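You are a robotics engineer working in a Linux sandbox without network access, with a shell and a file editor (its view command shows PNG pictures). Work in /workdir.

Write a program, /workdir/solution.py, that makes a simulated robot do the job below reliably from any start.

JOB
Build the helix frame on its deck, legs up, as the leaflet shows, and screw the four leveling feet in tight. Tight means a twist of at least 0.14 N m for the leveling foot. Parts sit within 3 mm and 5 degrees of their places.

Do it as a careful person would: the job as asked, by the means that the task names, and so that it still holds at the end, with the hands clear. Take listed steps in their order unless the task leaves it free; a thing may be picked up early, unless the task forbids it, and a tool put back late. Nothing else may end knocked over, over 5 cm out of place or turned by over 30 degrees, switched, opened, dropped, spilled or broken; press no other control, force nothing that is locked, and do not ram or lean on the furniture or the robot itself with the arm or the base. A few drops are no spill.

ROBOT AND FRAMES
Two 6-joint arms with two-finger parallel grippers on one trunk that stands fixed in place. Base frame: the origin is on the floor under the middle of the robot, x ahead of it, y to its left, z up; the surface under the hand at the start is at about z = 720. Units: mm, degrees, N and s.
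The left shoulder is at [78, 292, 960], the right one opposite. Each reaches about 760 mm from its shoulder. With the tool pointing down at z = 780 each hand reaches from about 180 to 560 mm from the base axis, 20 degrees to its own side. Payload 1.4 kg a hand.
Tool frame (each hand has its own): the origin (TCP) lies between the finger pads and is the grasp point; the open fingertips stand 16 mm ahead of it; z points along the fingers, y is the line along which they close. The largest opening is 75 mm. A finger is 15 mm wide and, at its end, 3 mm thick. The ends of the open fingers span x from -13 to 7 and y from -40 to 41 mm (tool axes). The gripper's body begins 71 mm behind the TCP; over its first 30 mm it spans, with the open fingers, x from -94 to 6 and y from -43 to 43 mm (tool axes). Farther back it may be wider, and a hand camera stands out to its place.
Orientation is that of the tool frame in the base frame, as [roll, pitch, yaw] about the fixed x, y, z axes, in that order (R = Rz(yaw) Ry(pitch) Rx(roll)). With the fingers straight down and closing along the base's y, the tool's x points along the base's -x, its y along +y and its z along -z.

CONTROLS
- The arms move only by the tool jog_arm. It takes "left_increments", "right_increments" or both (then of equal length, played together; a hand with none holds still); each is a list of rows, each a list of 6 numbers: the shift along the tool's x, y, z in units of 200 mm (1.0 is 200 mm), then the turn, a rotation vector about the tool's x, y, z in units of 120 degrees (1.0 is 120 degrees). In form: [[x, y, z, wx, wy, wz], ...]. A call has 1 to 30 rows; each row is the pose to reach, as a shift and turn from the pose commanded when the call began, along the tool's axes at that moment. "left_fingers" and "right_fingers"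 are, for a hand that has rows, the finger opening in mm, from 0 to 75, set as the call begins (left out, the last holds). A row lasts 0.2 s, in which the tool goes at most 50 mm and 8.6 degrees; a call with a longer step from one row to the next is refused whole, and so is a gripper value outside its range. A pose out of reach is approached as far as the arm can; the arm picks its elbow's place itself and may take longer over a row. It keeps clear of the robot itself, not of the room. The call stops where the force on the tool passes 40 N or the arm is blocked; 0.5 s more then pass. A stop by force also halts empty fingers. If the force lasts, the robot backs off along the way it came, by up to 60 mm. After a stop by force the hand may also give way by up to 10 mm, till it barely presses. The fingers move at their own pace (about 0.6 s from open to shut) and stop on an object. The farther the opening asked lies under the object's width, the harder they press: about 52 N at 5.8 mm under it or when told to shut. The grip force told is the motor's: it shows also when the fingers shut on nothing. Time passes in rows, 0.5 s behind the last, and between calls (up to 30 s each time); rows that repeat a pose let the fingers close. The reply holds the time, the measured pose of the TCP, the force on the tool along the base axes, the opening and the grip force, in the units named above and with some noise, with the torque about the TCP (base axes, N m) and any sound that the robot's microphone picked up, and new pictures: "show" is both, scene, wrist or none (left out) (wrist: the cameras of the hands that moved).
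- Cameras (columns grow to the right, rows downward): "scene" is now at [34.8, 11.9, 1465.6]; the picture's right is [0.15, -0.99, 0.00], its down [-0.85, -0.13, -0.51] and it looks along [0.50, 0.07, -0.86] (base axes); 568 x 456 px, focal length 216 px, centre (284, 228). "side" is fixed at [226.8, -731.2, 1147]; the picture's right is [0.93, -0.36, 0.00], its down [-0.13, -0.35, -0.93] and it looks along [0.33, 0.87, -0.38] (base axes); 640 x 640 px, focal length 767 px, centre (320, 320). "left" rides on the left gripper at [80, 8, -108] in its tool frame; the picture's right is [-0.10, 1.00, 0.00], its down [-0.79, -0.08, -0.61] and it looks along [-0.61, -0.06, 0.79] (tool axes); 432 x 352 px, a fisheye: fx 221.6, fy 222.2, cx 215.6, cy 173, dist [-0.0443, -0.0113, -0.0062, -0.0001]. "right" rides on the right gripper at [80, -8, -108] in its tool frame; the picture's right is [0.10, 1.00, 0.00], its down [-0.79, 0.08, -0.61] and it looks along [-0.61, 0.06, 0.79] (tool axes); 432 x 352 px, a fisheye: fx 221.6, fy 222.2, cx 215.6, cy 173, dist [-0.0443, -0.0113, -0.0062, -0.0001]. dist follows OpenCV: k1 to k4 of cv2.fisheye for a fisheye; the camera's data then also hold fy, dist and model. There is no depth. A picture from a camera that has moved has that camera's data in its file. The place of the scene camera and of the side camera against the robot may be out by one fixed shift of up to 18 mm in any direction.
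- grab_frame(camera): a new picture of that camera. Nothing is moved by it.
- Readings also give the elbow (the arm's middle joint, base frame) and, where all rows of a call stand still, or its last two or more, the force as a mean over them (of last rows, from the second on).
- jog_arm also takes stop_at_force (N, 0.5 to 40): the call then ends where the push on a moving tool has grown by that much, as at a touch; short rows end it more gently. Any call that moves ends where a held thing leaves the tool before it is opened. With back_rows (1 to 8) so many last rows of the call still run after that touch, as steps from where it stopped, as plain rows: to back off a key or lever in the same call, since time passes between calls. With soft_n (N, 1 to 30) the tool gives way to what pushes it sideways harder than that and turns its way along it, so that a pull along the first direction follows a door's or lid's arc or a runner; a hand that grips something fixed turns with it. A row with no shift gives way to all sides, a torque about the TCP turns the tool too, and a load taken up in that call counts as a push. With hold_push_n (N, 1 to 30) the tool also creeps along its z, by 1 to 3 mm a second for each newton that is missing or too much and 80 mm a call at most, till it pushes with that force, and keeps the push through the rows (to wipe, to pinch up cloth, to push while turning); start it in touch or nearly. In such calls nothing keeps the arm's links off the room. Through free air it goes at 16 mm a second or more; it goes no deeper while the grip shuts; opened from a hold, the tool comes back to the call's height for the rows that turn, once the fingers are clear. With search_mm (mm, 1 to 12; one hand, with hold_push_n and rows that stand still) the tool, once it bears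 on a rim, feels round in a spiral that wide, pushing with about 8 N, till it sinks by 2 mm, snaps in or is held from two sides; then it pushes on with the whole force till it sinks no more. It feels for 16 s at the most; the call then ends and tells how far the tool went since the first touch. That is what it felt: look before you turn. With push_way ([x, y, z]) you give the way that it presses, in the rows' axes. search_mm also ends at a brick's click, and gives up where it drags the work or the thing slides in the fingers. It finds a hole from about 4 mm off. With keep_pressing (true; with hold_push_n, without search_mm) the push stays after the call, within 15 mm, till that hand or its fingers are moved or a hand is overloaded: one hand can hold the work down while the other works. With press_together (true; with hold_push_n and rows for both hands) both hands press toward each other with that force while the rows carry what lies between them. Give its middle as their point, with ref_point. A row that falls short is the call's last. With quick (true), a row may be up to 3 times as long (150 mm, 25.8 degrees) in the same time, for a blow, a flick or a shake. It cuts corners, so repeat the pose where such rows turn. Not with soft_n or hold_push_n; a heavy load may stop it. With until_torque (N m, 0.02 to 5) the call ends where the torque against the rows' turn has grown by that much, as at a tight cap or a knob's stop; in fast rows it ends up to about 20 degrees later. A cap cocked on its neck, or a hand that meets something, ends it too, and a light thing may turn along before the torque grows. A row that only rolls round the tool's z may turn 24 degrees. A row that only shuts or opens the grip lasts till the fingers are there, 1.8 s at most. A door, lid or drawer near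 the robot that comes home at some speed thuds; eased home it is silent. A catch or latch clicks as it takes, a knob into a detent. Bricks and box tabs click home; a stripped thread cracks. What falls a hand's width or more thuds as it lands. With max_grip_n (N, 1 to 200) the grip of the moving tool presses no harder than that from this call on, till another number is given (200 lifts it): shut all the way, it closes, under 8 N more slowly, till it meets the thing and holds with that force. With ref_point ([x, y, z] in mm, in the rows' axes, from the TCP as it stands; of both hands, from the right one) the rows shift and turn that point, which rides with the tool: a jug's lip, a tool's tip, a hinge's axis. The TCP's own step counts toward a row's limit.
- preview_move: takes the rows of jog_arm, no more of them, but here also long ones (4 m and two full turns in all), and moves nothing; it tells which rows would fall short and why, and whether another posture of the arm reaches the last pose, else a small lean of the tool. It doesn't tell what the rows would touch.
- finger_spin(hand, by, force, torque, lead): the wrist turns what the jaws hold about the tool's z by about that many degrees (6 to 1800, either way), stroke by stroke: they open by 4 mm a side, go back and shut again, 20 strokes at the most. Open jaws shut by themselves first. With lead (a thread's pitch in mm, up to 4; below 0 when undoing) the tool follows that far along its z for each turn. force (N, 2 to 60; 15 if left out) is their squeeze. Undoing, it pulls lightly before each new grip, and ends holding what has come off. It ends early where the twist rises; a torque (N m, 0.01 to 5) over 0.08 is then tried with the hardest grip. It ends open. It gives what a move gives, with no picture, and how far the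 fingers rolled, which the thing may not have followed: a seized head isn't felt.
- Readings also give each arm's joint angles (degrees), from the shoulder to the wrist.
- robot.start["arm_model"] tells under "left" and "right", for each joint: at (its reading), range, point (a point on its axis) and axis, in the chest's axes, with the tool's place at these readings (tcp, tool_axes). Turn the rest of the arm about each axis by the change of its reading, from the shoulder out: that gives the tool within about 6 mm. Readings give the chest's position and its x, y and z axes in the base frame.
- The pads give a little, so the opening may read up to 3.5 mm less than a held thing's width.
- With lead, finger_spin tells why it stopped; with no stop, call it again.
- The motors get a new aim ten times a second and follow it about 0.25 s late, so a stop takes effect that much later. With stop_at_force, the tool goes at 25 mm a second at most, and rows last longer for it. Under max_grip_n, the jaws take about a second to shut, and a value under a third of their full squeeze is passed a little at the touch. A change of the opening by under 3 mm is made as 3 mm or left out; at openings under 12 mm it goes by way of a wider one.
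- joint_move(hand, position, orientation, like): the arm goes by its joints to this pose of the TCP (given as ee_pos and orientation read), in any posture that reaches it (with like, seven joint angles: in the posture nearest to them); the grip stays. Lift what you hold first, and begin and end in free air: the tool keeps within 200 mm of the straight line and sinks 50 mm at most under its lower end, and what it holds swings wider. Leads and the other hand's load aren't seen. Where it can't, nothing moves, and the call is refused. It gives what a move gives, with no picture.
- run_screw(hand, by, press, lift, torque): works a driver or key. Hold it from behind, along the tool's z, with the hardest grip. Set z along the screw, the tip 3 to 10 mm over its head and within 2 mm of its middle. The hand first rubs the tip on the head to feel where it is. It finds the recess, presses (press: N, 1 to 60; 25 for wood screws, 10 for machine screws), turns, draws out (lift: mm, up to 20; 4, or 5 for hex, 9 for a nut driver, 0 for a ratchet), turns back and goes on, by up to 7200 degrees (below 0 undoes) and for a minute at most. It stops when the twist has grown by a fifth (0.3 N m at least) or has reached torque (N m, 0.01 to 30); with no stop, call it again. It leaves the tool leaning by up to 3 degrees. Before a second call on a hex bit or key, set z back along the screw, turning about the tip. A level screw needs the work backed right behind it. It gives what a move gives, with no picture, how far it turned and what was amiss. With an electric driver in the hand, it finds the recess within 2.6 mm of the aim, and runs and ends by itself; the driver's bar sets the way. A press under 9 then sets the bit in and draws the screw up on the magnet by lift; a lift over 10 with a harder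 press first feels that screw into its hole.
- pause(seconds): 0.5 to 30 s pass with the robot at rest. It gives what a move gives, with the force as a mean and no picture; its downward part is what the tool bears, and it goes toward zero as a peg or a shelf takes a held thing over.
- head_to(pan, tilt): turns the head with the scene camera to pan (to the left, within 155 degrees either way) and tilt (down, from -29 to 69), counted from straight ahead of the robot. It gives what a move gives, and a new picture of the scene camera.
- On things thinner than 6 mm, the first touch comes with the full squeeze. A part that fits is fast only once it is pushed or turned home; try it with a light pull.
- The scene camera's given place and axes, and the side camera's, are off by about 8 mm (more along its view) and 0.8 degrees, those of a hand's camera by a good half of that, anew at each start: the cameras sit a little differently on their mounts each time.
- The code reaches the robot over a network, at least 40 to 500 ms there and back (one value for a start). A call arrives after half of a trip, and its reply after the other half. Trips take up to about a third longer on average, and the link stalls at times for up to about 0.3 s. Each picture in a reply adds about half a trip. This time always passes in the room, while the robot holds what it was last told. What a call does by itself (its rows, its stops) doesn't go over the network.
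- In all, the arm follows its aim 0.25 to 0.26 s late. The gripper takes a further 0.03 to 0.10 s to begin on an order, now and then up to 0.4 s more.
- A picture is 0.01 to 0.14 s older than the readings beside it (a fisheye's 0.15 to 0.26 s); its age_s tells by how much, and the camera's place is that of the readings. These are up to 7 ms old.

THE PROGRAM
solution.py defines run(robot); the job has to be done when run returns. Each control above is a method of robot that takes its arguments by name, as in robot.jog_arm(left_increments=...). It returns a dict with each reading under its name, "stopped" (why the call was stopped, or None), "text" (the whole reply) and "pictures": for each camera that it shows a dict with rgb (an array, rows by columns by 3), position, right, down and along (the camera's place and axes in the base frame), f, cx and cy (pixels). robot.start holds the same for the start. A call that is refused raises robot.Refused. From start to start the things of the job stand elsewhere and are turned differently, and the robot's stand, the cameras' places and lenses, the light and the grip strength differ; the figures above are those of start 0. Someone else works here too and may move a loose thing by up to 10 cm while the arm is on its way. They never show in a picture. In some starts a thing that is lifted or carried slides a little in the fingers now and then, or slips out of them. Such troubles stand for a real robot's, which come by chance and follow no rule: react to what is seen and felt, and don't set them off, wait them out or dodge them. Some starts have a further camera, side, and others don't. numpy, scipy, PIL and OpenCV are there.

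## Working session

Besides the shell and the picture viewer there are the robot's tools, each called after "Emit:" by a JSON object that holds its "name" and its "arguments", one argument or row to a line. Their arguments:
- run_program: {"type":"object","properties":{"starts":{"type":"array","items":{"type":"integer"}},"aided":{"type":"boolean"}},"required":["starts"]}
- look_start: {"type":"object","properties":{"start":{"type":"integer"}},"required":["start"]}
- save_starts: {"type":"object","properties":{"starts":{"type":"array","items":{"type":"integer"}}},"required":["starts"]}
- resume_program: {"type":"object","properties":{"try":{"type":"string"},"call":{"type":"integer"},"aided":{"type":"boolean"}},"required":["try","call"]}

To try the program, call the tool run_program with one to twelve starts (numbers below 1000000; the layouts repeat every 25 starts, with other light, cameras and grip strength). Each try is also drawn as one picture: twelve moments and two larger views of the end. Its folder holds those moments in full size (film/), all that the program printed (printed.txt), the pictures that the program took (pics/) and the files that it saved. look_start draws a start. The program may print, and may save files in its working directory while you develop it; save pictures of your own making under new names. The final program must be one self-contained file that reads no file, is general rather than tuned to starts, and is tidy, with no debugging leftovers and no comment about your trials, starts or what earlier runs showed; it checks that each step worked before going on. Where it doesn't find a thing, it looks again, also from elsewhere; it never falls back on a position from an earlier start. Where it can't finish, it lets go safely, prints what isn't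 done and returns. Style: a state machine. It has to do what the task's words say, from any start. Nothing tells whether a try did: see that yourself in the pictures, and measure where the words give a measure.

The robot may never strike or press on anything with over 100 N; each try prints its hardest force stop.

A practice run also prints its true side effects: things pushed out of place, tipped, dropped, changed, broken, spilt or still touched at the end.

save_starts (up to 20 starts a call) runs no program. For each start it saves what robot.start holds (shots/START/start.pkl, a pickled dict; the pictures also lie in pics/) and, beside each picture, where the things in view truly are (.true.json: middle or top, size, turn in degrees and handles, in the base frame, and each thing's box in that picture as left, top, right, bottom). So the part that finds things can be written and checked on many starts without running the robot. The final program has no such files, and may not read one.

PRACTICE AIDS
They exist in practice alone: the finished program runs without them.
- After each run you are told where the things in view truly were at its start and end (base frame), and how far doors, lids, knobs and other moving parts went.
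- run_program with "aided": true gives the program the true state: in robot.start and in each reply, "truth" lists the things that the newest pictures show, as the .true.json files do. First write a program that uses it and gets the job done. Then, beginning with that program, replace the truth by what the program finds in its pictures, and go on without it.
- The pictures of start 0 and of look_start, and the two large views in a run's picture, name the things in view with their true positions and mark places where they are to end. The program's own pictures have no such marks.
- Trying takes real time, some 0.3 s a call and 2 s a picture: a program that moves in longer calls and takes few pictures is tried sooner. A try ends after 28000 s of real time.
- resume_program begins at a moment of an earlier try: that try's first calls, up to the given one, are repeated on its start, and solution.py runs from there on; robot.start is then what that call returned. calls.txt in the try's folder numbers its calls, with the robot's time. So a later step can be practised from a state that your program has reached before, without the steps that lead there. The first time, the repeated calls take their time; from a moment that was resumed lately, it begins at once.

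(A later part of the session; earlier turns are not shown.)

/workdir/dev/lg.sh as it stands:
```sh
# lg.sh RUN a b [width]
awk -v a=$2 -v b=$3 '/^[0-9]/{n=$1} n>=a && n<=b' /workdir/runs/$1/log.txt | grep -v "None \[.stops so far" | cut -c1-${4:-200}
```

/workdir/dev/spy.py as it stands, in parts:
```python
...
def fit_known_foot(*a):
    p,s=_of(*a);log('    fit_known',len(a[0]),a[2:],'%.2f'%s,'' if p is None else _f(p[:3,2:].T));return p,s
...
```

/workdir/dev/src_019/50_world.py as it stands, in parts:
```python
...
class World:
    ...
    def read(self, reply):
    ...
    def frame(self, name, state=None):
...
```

```bash
cd /workdir/dev; cat src/63_feet.py; cat h2.py | head -30
```

```text
# ---------------------------------------------------------------- finding the feet

PAD_RADIUS = 11.2  # the raised disc on a foot's head
RIM_RADIUS, RIM_HIGH, RIM_LOW = 14.5, 5.0, -5.3  # the head's knurled wall
STABLE_TILTS = np.array([0, 48, 94, 180])  # on its stud, on stud and rim, on its rim, on its head
POSSIBLE, LIKELY, SURE = 0.55, 0.75, 0.9  # scores of a part that is sought
RIM = np.arange(28) * 2 * math.pi / 28


def lengthen(vectors):
    return vectors / (np.linalg.norm(vectors, axis=-1, keepdims=True) + 1e-9)


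def spokes(axes, sight):
    """Unit vectors all round each axis, the first one square to the line of sight."""
    side = lengthen(np.cross(axes, sight + 1e-3))
    return np.cos(RIM)[:, None] * side[:, None] + np.sin(RIM)[:, None] * np.cross(axes, side)[:, None]


def darkness(rgb):
    """High on dark grey, low on wood even in shadow; shadows add a constant."""
    red, blue = np.log(rgb[..., 0] + 6), np.log(rgb[..., 2] + 6)
    return -(red + 0.7 * (red - blue))


class Patch:
    """What a view shows round one point, as by a plain camera that looks straight at it."""

    CELL, HALF = 0.7, 70

    def __init__(self, view, point):
        self.point, self.range = point, norm(point - view.pose[:3, 3])
        self.axes = aligned(view.pose, unit(point - view.pose[:3, 3]))[:3, :3]
        steps = np.arange(-self.HALF, self.HALF + 1) * self.CELL
        pixels = view.pixels(point + steps[None, :, None] * self.axes[:, 0] + steps[:, None, None] * self.axes[:, 1])
        rgb, clear = view.sample(pixels), view.clear(pixels, view.depth > self.range)
        self.dark = np.where(clear, darkness(rgb), np.nan)
        self.shine = np.where(clear, np.log(rgb[..., 2] + 6), np.nan)
        self.seen = clear[self.HALF - 22:self.HALF + 23, self.HALF - 22:self.HALF + 23].mean()
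        self.step = max(1.0, 1.1 * self.range / view.focal[0])

    def at(self, image, points):
        xy = points[..., :2] * (self.range / self.CELL / (self.range + points[..., 2:])) + self.HALF + 0.5
        cell = np.clip(xy, 0, 2 * self.HALF).astype(np.int32)
        return image[cell[..., 1], cell[..., 0]]

    def contrast(self, image, points, outward, most):
        outward = lengthen(outward * (1, 1, 0)) * self.step
        return np.nan_to_num(np.clip((self.at(image, points - outward) - self.at(image, points + outward)) / most, -0.4, 1))

    def score(self, centres, axes):
        """How well feet with these middles of the head and axes (stud to pad) match the picture."""
        centres, axes = (centres - self.point) @ self.axes, axes @ self.axes
        sight = lengthen(centres + (0, 0, self.range))
        facing = -(axes * sight).sum(1)
        round_ = spokes(axes, sight)
        toward = -(round_ * sight[:, None]).sum(2)
        end = np.where(toward * facing[:, None] > 0, -1, 1)
        rim = centres[:, None] + RIM_RADIUS * round_ + np.where(end > 0, RIM_HIGH, RIM_LOW)[..., None] * axes[:, None]
        out = round_ * abs(facing)[:, None, None] + (end * abs(toward))[..., None] * axes[:, None] / (abs(facing) + 1e-3).clip(0.8)[:, None, None]
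        flanks = round_[:, [0, 0, 14, 14]]
        sides = centres[:, None] + RIM_RADIUS * flanks + np.array([2, -4, 2, -4])[:, None] * axes[:, None]
        total = self.contrast(self.dark, rim, out, 0.4).mean(1)
        total += 0.2 * (1 - facing ** 2) * (self.contrast(self.dark, sides, flanks, 0.4).mean(1) - total)
        pad = centres[:, None] + PAD_RADIUS * round_ + HEAD / 2 * axes[:, None]
        total += 0.4 * self.contrast(self.shine, pad, round_, 0.35).mean(1) * np.clip(facing * 3, 0, 1)
        depths = np.array([3.0, 6.5, 10.0])
        stud = centres[:, None] - (HEAD / 2 + depths)[:, None] * axes[:, None]
        shown = (facing[:, None] < 0) | (depths * np.sqrt(1 - facing[:, None] ** 2) > 14 * facing[:, None])
        over = [self.at(self.shine, stud) - self.at(self.shine, stud + sign * 7 * round_[:, :1]) for sign in (1, -1)]
        gleam = np.nan_to_num(np.clip((np.maximum(np.minimum(*over), -0.6 * np.maximum(*over)) - 0.1) / 0.5, -0.3, 1))
        return total + 0.45 * (gleam * shown).mean(1)


def resting(relief):
    """Sets feet of given places and axes down on what lies under them, and favours stable tilts."""
    rings = [(HEAD / 2, PAD_RADIUS), (RIM_HIGH, HEAD_RADIUS), (RIM_LOW - 1, HEAD_RADIUS), (-HEAD / 2 - STUD, STUD_RADIUS)]

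    def rest(centres, axes):
        round_ = spokes(axes, EX)[:, ::2]
        gaps = np.array([relief.above(centres[:, None] + z * axes[:, None] + r * round_, -2).min(1) for z, r in rings])
        in_hole = (axes[:, 2] > 0.98) & (relief.above(centres * (1, 1, 0)) < -TABLE - 20)
        tilts = np.degrees(np.arccos(axes[:, 2].clip(-1, 1)))
        stable = np.exp(-((tilts[:, None] - STABLE_TILTS) / 6) ** 2).max(1)
        return centres - np.where(in_hole, gaps[2], gaps.min(0))[:, None] * EZ, 0.1 * stable
    return rest


def patches_of(views, centre):
    return [patch for patch in (Patch(view, centre) for view in views) if patch.seen > 0.3]


def fit_foot(patches, centre, axes, spread, swing, adjust):
    """The likeliest pose of a foot near centre with an axis near one of axes, and its score.

    spread is a matrix that turns unit noise into errors of place, swing the error of the axis.
    """
    if not patches:
        return None, 0.0
    rng = np.random.default_rng(0)
    centres, axes = np.tile(centre, (2400, 1)), np.resize(axes, (2400, 3))
    for scale, kept in ((1.0, 100), (0.4, 60), (0.25, 30), (0.15, 15), (0.08, 1)):
        noise = rng.normal(size=(2, len(axes), 3)) * scale * (np.arange(len(axes)) % 12 > 0)[:, None]
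        centres, axes = centres + noise[0] @ spread.T, lengthen(axes + noise[1] @ swing.T)
        centres, favour = adjust(centres, axes)
        scores = sum(patch.score(centres, axes) for patch in patches) / sum(patch.seen for patch in patches)
        best = np.argsort(-scores - favour)[:kept]
        centres, axes = np.repeat(centres[best], 12, 0), np.repeat(axes[best], 12, 0)
    return aligned(shift(*centres[0]), axes[0]), scores[best[0]]


def any_axes():
    """Axes that a foot at rest may have."""
    tilts = np.radians([*np.repeat(STABLE_TILTS, (2, 3, 3, 2)), 20, 70, 125, 155])
    return np.array([(math.sin(t) * math.cos(y), math.sin(t) * math.sin(y), math.cos(t)) for y in RIM for t in tilts])


def fit_lying_foot(views, relief, centre, spreads):
    """Fits a foot at rest, anew from the best place so far for each spread. Few views count for less than many."""
    views = [view for view in views if view.clear(view.pixels(centre), view.open) and relief.shows(view.pose[:3, 3], centre)]
    views = sorted(views, key=lambda view: norm(view.pose[:3, 3] - centre))[:4]
    best = shift(*centre), 0.0
    for spread in spreads:
        middle = best[0][:3, 3]
        found = fit_foot(patches_of(views, middle), middle, any_axes(), np.diag([spread, spread, 0]), 0.13 * np.eye(3), resting(relief))
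        best = max(best, found, key=lambda entry: entry[1])
    return best[0], best[1] * len(views) / (len(views) + 0.4)


def fit_known_foot(views, pose, spread, swing, pinched=np.zeros(3)):
    """Fits a foot close to a pose. It hardly shifts or leans along pinched, and its distance from a camera is hardly seen."""
    patches = patches_of(views, pose[:3, 3])
    free = np.eye(3) - 0.85 * np.outer(pinched, pinched)
    shown = sum((np.eye(3) - np.outer(patch.axes[:, 2], patch.axes[:, 2]) for patch in patches), 0.07 * np.eye(3))
    spread, swing = spread * free @ shown @ np.linalg.inv(shown + 0.25 * np.eye(3)) * 1.2, math.radians(swing) * free

    def near(centres, axes):
        offs = np.hstack([(centres - pose[:3, 3]) @ np.linalg.inv(spread).T, (axes - pose[:3, 2]) @ np.linalg.inv(swing)])
        return centres, -0.012 * (offs ** 2).sum(1)

    return fit_foot(patches, pose[:3, 3], pose[:3, 2], spread, swing, near)


def find_feet(views, relief, centre, radius):
    """Poses and scores, best first, of what may be feet at the dark spots of about their size round a point."""
    total, weight = np.zeros(GRID.shape[:2]), np.zeros(GRID.shape[:2])
    for view in views:
        pixels = view.pixels(np.dstack([GRID, np.full(GRID.shape[:2], TABLE + 16)]))
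        dark, clear = darkness(view.sample(pixels)), view.clear(pixels, view.open)
        clear &= np.linalg.norm(GRID - view.pose[:2, 3], axis=-1) < 1.5 * (view.pose[2, 3] - TABLE)
        blob = cv2.morphologyEx(dark, cv2.MORPH_TOPHAT, cv2.getStructuringElement(cv2.MORPH_ELLIPSE, (13, 13)))
        total += cv2.GaussianBlur(np.minimum(blob, 0.8), (0, 0), 2.2) * clear
        weight += clear
    score = total / (weight + 0.5) * (np.linalg.norm(GRID - centre[:2], axis=-1) < radius)
    peaks = sorted(np.argwhere((score == ndimage.maximum_filter(score, 5)) & (score > 0.1)), key=lambda at: -score[tuple(at)])
    found = [fit_lying_foot(views, relief, np.r_[GRID[i, j], TABLE + 16], [5]) for i, j in peaks[:int(radius / 8)]]
    return sorted(found, key=lambda entry: -entry[1])
"""python3 h2.py RUN calls : foot fits with overlays in each view"""
from rp import *
def truth_pose(R,W,n,foot):
    tr=None;dk=None
    for i in range(n,0,-1):
        if R[i][2].get('truth') and R[i][2].get('pictures'):
            t=R[i][2]['truth']
            dk=dk or next((x for x in t if x['name']=='frame deck'),None)
            tr=tr or [x for x in t if x['name']=='leveling foot']
            if dk and tr: break
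    D=planar(*dk['centre'][:2],720,dk['yaw']);E=W.frame('deck')
    if abs(wrap(yaw_of(D)-yaw_of(E)))>90: D=D@turn(z=180)
    c=carry(D@inv(E)@W.pose(foot),(0,0,-6));t=min(tr,key=lambda t:norm(c-t['centre']))
    return carry(E@inv(D),np.array(t['centre'],float)),t
def draw(v,poses,sc=4,size=320):
    im=cv2.resize(v.rgb[:,:,::-1],None,fx=sc,fy=sc,interpolation=cv2.INTER_CUBIC).copy();im=np.clip(255*(im/255.)**.7,0,255).astype(np.uint8);P=poses[0][0]
    m=cv2.resize((v.depth<norm(P[:3,3]-v.pose[:3,3])).astype(np.uint8),None,fx=sc,fy=sc,interpolation=cv2.INTER_NEAREST)>0;im[m,0]=np.minimum(im[m,0],175)+60
    for pose,col in poses:
        if pose is None: continue
        for r,z in ((PAD_RADIUS,HEAD/2),(STUD_RADIUS,-HEAD/2-STUD)):
            for q in v.pixels(carry(pose,np.c_[r*np.cos(RIM),r*np.sin(RIM),0*RIM+z]))[::1 if r>5 else 3]: cv2.circle(im,tuple(int(a) for a in (q+.5)*sc),1,col,-1)
    c=v.pixels(P[:3,3])*sc;return cv2.getRectSubPix(im,(size,size),(float(c[0]),float(c[1])))
if __name__=='__main__':
  ims=[]
  for x in sys.argv[1:]:
    if 'start' in x: run=x;R,O=load(run);continue
    n=int(x)
    o=[o for o in O if o['n']==n][-1];W,old,F=redo(R,o);V=old.views
    foot=next(i for i in W.items if i.kind=='foot' and i.parent in HANDS);P=W.pose(foot)
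    out=[fit_known_foot(V,P,sp,sw) for sp,sw in ((1,2.5),(4,12))];c,t=truth_pose(R,W,n,foot)
```

```bash
cd /workdir/dev; python3 - <<'E'
s=open('h2.py').read()
s=s.replace("out=[fit_known_foot(V,P,sp,sw) for","out=[fit_known_foot(V,P,sp,sw,W.frame(foot.parent)[:3,1]*(foot.parent==V[0].camera)) for")
open('h2.py','w').write(s)
E
tail -5 h2.py; python3 h2.py 019_start110 259 262 019_start104 272 278 019_start117 341 347
```

```text
    foot=next(i for i in W.items if i.kind=='foot' and i.parent in HANDS);P=W.pose(foot)
    out=[fit_known_foot(V,P,sp,sw,W.frame(foot.parent)[:3,1]*(foot.parent==V[0].camera)) for sp,sw in ((1,2.5),(4,12))];c,t=truth_pose(R,W,n,foot)
    print(run,n,'seen',[round(Patch(v,P[:3,3]).seen,2) for v in V],'tilt',t['tilt'],'prior',carry(P,(0,0,-6))-c,*['| %.2f %s ax %.0f'%(s,carry(p,(0,0,-6))-c,np.degrees(np.arccos(p[2,2]))) for p,s in out if p is not None])
    for v in V: ims.append(draw(v,[(P,(0,0,255)),(out[0][0],(0,255,255)),(out[1][0],(0,255,0))]));cv2.putText(ims[-1],x+v.camera[0],(5,20),0,.7,(0,255,255),2)
  sheet(ims,4)
019_start110 259 seen [np.float64(0.77), np.float64(0.6)] tilt 4 prior [-0.97 -0.62 -0.67] | 0.91 [-0.37 -0.38 -0.71] ax 0 | 0.93 [-0.33 -0.6  -0.91] ax 1
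019_start110 262 seen [np.float64(0.77), np.float64(0.57)] tilt 4 prior [-0.23 -1.14 -0.77] | 0.59 [-1.19 -1.73 -0.72] ax 1 | 0.93 [-2.02 -2.2  -5.8 ] ax 30
019_start104 272 seen [np.float64(0.81), np.float64(0.73)] tilt 2 prior [ 1.45 -1.6  -0.87] | 0.74 [ 1.   -0.59 -1.23] ax 1 | 0.90 [ 0.14 -0.35 -1.36] ax 1
019_start104 278 seen [np.float64(0.8), np.float64(0.71)] tilt 2 prior [ 1.03 -0.69 -0.91] | 0.44 [ 1.14 -0.81 -2.55] ax 1 | 0.65 [-0.65  2.55  2.47] ax 36
019_start117 341 seen [np.float64(0.78), np.float64(0.69)] tilt 3 prior [-0.02  0.19 -0.46] | 0.58 [ 0.07  0.09 -1.27] ax 1 | 0.74 [-1.39 -2.31 -5.54] ax 1
019_start117 347 seen [np.float64(0.8), np.float64(0.75)] tilt 1 prior [-0.68 -2.47 -5.14] | 0.68 [-0.83 -2.57 -4.83] ax 6 | 0.93 [ 1.15  0.56 -1.3 ] ax 1
```

View /tmp/a.png

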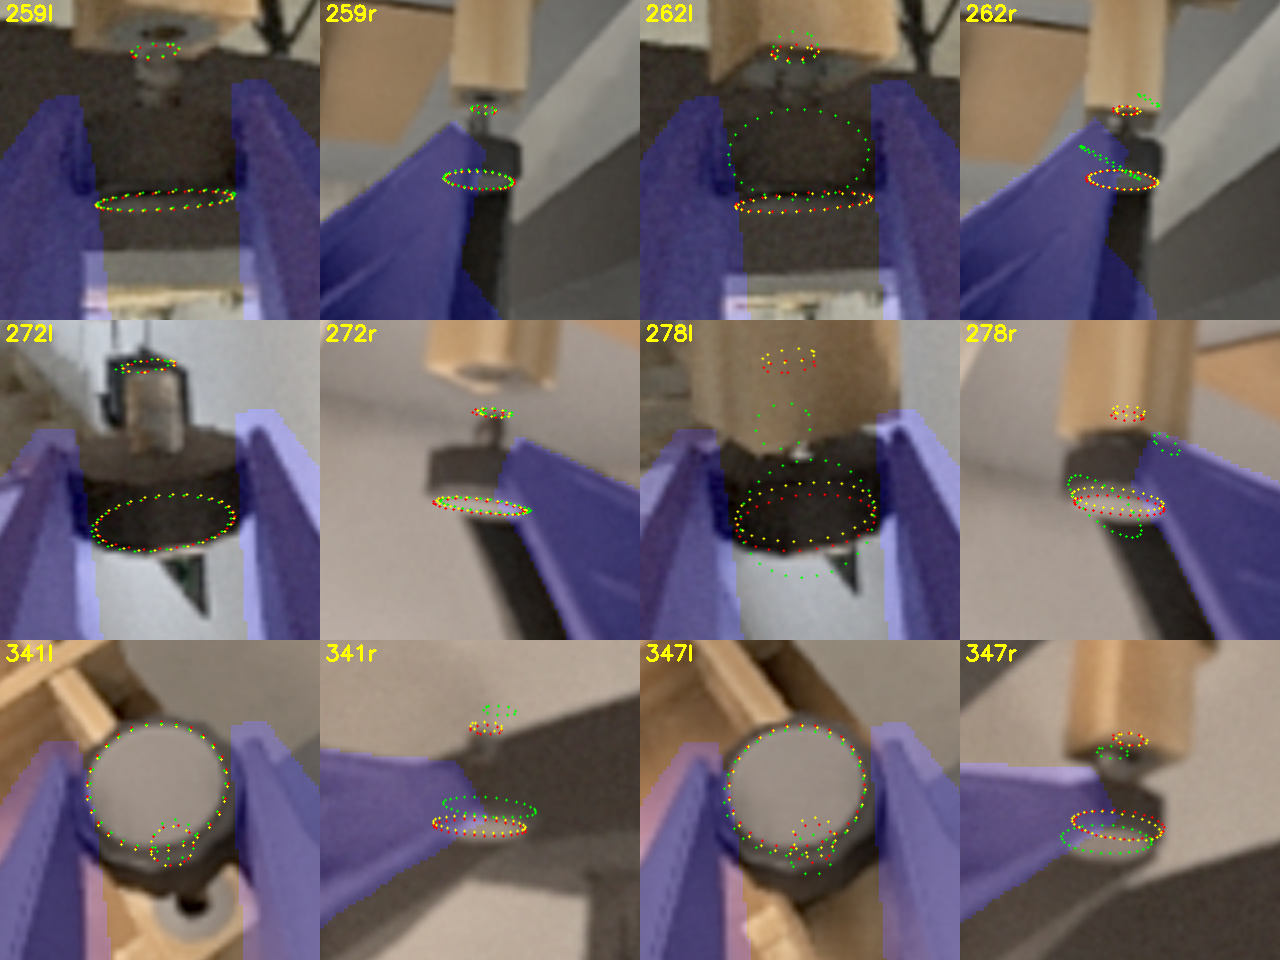

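```bash
cd /workdir/dev; (sh lg.sh 019_start105 402 420 150; echo; sh lg.sh 019_start113 447 460 150; echo; sh lg.sh 019_start101 752 768 150; echo; sh lg.sh 019_start122 258 268 150 ) | grep -v "locate\|== choose\|== carry" | sed 's/array([^)]*)//; s/inn \[[^]]*\]//'; grep find_feet ../runs/019_start105/log.txt ../runs/019_start113/log.txt | cut -c1-260
```

```text
402 look l   ok 0.85/1135 
    fit_known 1 (1.0, 1.0, ) 1.32 [-0.0 -0.0 1.0 335.9 205.9 835.3]
    fit_known 1 (2.5, 3.0, ) 1.32 [-0.0 0.0 1.0 335.2 206.2 835.6]
402   moved foot [0.0 0.0 -0.4 0.0 0.0 0.0] T est-true [1.4 0.3 -0.7] z830 tilt 0/0
402 PRINT foot 4 is in place
402 == take t=1068 cpu=68 tries=0.25 foot right seat 0 stop 0 passed False score 14.2 grasp 16 w30.0 [0.5 0.0 -0.9 -6.8 0.0 8.8] axis [0.0 0.0 1.0]
404 look r   ok 0.86/524 
    fit_known 1 (1.0, 1.0, ) 0.05 [0.0 0.0 1.0 558.5 -157.9 738.8]
    fit_known 1 (2.5, 3.0, ) 0.15 [0.0 0.0 1.0 557.5 -152.3 738.7]
404 PRINT the foot lies otherwise than thought
404 == study t=1074 cpu=68 tries=1.5 
405 look r  W ok 0.83/522 
406 look r  W ok 0.88/430 
407 look r  W ok 0.89/684 
407   examine foot False [558.4 -158.0 738.8]
407 PRINT the foot is not where it was
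407 == search t=1086 cpu=69 tries=2.75 
408 look r  W ok 0.92/955 
409 look r  W ok 0.89/558 
410 look r  W ok 0.89/1114 
411 look r  W ok 0.82/672 
412 look r  W ok 0.90/974 
    find_feet 5 [557.7 -158.1 736.7] 190 1.11[606.3 -106.3 726.9] 0.62[503.4 -6.3 773.5] 0.45[458.4 -271.7 733.1] 0.39[409.1 -52.7 784.3] 0.38[523.7 -
412   moved foot [48.5 52.0 -11.9 -100.0 148.2 -0.4] T est-true [-0.5 0.1 -0.1] z733 tilt 180/179
412 == take t=1104 cpu=76 tries=3.0 foot right seat 0 stop 0 passed True score 2.2 grasp 161 w8.0 [-0.4 -0.2 0.9 5.5 3.2 -27.6] axis [0.0 0.0 -1.0]
413 look r   ok 0.85/423 
    fit_known 1 (1.0, 1.0, ) 1.38 [0.0 0.0 -1.0 605.7 -105.9 726.6]
    fit_known 1 (2.5, 3.0, ) 1.38 [0.0 -0.0 -1.0 605.7 -105.8 726.7]
413   moved foot [-0.3 0.0 -0.3 -0.0 -0.4 -0.0] T est-true [-0.8 0.5 -0.4] z733 tilt 180/179
414 look r   ok 0.94/367 
415   clasp True 6.2 err [-0.6 0.4 -1.6 0.1 -0.2 0.0]
416 == hand_over t=1124 cpu=77 tries=3.25 
416   meeting ('[-0.1 0.8 -0.6 304.1 -8.4 922.0]', np.int64(136), np.float64(30.0), '[0.6 -0.6 -0.5]')
419 look l   ok 0.79/486  | leg 0.63/45 d[0.0 0.0 -0.0 -0.0 0.0 -0.0] T est-true [-0.7 0.1 0.1] z779 tilt 0/0
    fit_known 1 (1.0, 2.5, ) 0.79 [-0.4 0.9 -0.2 296.6 14.5 910.5]
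    fit_known 1 (4.0, 3.0, ) 0.83 [-0.3 0.9 -0.2 296.6 13.4 910.4]
419   moved foot [-0.8 -0.6 0.2 1.1 0.3 -0.9] T est-true [-0.9 1.1 1.5] z910 tilt 100/100
420 look l   ok 0.79/501  | leg 0.67/51 d[-0.0 0.1 -0.0 -0.0 0.0 -0.0] T est-true [-0.7 -0.0 0.0] z779 tilt 0/0
    fit_known 1 (1.0, 2.5, ) 0.92 [-0.4 0.9 -0.1 296.8 14.6 910.5]
    fit_known 1 (4.0, 3.0, ) 1.03 [-0.3 1.0 -0.0 296.8 13.9 909.6]
420   moved foot [0.2 -0.6 -1.0 7.1 2.1 -4.1] T est-true [-1.3 0.2 -0.1] z910 tilt 100/92

447 look l   ok 0.92/681 
    fit_known 1 (1.0, 1.0, ) 1.18 [-0.0 -0.0 1.0 515.4 30.6 835.2]
    fit_known 1 (2.5, 3.0, ) 1.18 [-0.0 -0.0 1.0 515.4 30.5 835.2]
447   moved foot [0.0 0.0 -0.6 0.0 0.0 0.0] T est-true [0.7 -1.2 -0.8] z830 tilt 0/0
447 PRINT foot 4 is in place
447 == take t=1193 cpu=73 tries=0.25 foot right seat 1 stop 1 passed False score 14.2 grasp 1251 w30.0 [0.1 -0.5 -0.9 -1.8 6.6 8.8] axis [0.0 -0.0 1.0
449 look r   ok 0.93/377 
    fit_known 1 (1.0, 1.0, ) 0.12 [0.0 -0.0 1.0 579.2 -356.3 745.0]
    fit_known 1 (2.5, 3.0, ) 0.13 [0.0 -0.0 1.0 581.2 -356.4 746.0]
449 PRINT the foot lies otherwise than thought
449 == study t=1200 cpu=73 tries=1.5 
450 look r  W ok 0.86/319 
451 look r  W ok 0.94/398 
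452 look r  W ok 0.83/757 
452   examine foot False [579.5 -356.1 744.9]
452 PRINT the foot is not where it was
452 == search t=1211 cpu=74 tries=2.75 
453 look r  W ok 0.97/530 
454 look r  W ok 0.99/600 
455 look r  W ok 0.80/505 
456 look r  W ok 0.90/804 
457 look r  W ok 0.83/246 
    find_feet 5 [579.3 -356.8 742.8] 190 1.04[501.7 -368.1 733.3] 0.59[409.7 -390.4 754.5] 0.41[457.6 -444.8 756.7] 0.40[465.1 -408.1 757.1] 0.36[464.
457   moved foot [-77.3 -10.9 -11.6 146.0 -102.0 -8.2] T est-true [-0.5 -0.1 0.3] z739 tilt 180/177
457 == take t=1229 cpu=79 tries=3.0 foot right seat 1 stop 1 passed True score 4.3 grasp 808 w8.0 [0.0 0.0 1.0 -1.0 0.0 -26.2] axis [-0.1 0.0 -1.0]
458 look r   ok 0.90/426 
    fit_known 1 (1.0, 1.0, ) 1.45 [-0.1 0.0 -1.0 501.0 -368.9 733.8]
    fit_known 1 (2.5, 3.0, ) 1.44 [-0.1 0.0 -1.0 501.0 -368.8 734.0]
458   moved foot [-0.8 -1.3 0.5 -0.1 0.5 0.0] T est-true [-1.2 -1.1 0.8] z739 tilt 180/176
459 look r   ok 0.83/373 
460   clasp True 6.0 err [1.3 1.1 0.2 -0.1 -0.2 0.2]

753 look r  W ok 0.89/411 
754 look r  W ok 0.92/799 
755 look r  W ok 0.89/1023 
757 look l  W ok 0.95/456 
758 look l  W ok 0.79/408 
    find_feet 11 [535.2 -20.3 838.6] 430 1.15[255.1 -62.9 774.3] 0.71[270.8 0.4 782.2] 0.67[260.4 -98.3 760.0] 0.60[258.6 -134.8 782.4] 0.57[284.1 34.
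758   moved foot [-280.0 -42.4 -66.5 -59.8 -62.0 -0.0] T est-true [-40.0 -73.2 -56.2] z830 tilt 0/86
758 == take t=2232 cpu=147 tries=1.75 foot left seat 3 stop None passed False score -25.0 grasp 1478 w0.0 [-0.9 0.5 -0.0 17.3 -10.0 1.5] axis [-0.7 0.
759 look l   ok 0.82/701 
    fit_known 1 (1.0, 1.0, ) 0.52 [-0.7 0.7 0.0 254.8 -62.0 773.5]
    fit_known 1 (2.5, 3.0, ) 0.71 [-0.7 0.7 0.0 251.2 -67.3 775.5]
759   moved foot [-3.5 -4.1 1.3 -1.4 -1.4 -0.9] T est-true [-43.6 -77.4 -54.7] z830 tilt 0/88
760 look l   ok 0.76/480 
761   clasp False 0.0 err [0.2 -0.7 1.0 -0.5 0.0 -0.1]
763 PRINT the fingers missed the foot
763 == study t=2255 cpu=147 tries=3.0 
765 look r  W ok 0.90/869 
766 look r  W ok 0.75/389 
767 look r  W ok 0.82/846 
767   examine foot False [251.3 -67.5 775.5]
767 PRINT the foot is not where it was
767 == search t=2274 cpu=149 tries=4.25 
768 look r  W ok 0.90/1161 

260 == bring t=750 cpu=57 tries=0.75 
261 look l   ok 0.92/529  | leg 0.50/0 d[-0.0 -0.0 -0.0 0.0 -0.0 0.0] T est-true [0.3 -1.3 0.1] z779 tilt 0/0
    fit_known 1 (1.0, 2.5, ) 1.12 [-0.0 0.0 1.0 474.0 -19.2 889.7]
    fit_known 1 (4.0, 12.0, ) 1.13 [-0.0 0.0 1.0 473.7 -19.0 889.4]
261   moved foot [-1.5 -1.0 -0.3 0.2 -0.0 0.0] T est-true [2.6 -0.9 0.7] z883 tilt 14/1
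261 == seat t=756 cpu=57 tries=0.75 
262 look l   ok 0.92/610  | leg 0.00/0 d[0.0 0.0 0.0 0.0 0.0 0.0] T est-true [0.3 -1.3 0.1] z779 tilt 0/0
    fit_known 1 (1.0, 2.5, ) 1.16 [-0.0 -0.0 1.0 472.8 -17.1 854.8]
262   moved foot [-0.1 -0.0 -0.1 0.6 -0.9 -0.0] T est-true [2.0 -0.6 -0.2] z849 tilt 13/1
262   misfit [0.2 -2.1 14.1] F [-0.3 1.3 -0.3]
263   misfit [0.0 2.1 5.8] F [-1.7 2.9 0.6]
265   misfit [-0.6 1.1 6.2] F [-0.9 2.7 1.2]
266 look l   ok 0.94/615  | leg 0.00/0 d[0.0 0.0 0.0 0.0 0.0 0.0] T est-true [0.3 -1.3 0.1] z779 tilt 0/0
    fit_known 1 (1.0, 2.5, ) 1.18 [0.0 -0.0 1.0 472.2 -16.5 848.1]
266   moved foot [-0.1 -0.1 0.0 -0.1 -0.0 -0.0] T est-true [1.0 0.1 -0.9] z843 tilt 14/0
267   misfit [1.3 -0.9 5.8] F [-1.3 0.7 -0.4]
../runs/019_start105/log.txt:    find_feet 5 [477.3 -213.8 732.9] 190 1.09[584.1 -271.5 732.8] 1.05[458.2 -272.1 744.8] 0.96[558.5 -159.1 738.8] 0.92[449.2 -201.5 741.3] 0.36[459.0 -44.3 743.9] 0.33[593.5 -313.9 749.4] 0.30[413.9 -260.7 741.6]
../runs/019_start105/log.txt:    find_feet 5 [557.7 -158.1 736.7] 190 1.11[606.3 -106.3 726.9] 0.62[503.4 -6.3 773.5] 0.45[458.4 -271.7 733.1] 0.39[409.1 -52.7 784.3] 0.38[523.7 -318.5 748.9] 0.31[456.4 -327.1 748.7] 0.29[592.8 -310.8 748.6]
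../runs/019_start113/log.txt:    find_feet 5 [497.7 -302.3 732.9] 190 1.24[580.5 -356.5 744.9] 1.20[404.6 -378.4 732.8] 1.14[519.4 -277.2 744.8] 1.06[575.7 -258.2 744.8] 0.38[350.6 -182.8 735.1] 0.34[400.3 -342.4 751.9] 0.32[497.5 -152.3 744.2]
../runs/019_start113/log.txt:    find_feet 5 [579.3 -356.8 742.8] 190 1.04[501.7 -368.1 733.3] 0.59[409.7 -390.4 754.5] 0.41[457.6 -444.8 756.7] 0.40[465.1 -408.1 757.1] 0.36[464.9 -336.7 753.4] 0.36[538.6 -411.1 748.6] 0.33[600.8 -402.7 757.1]
```

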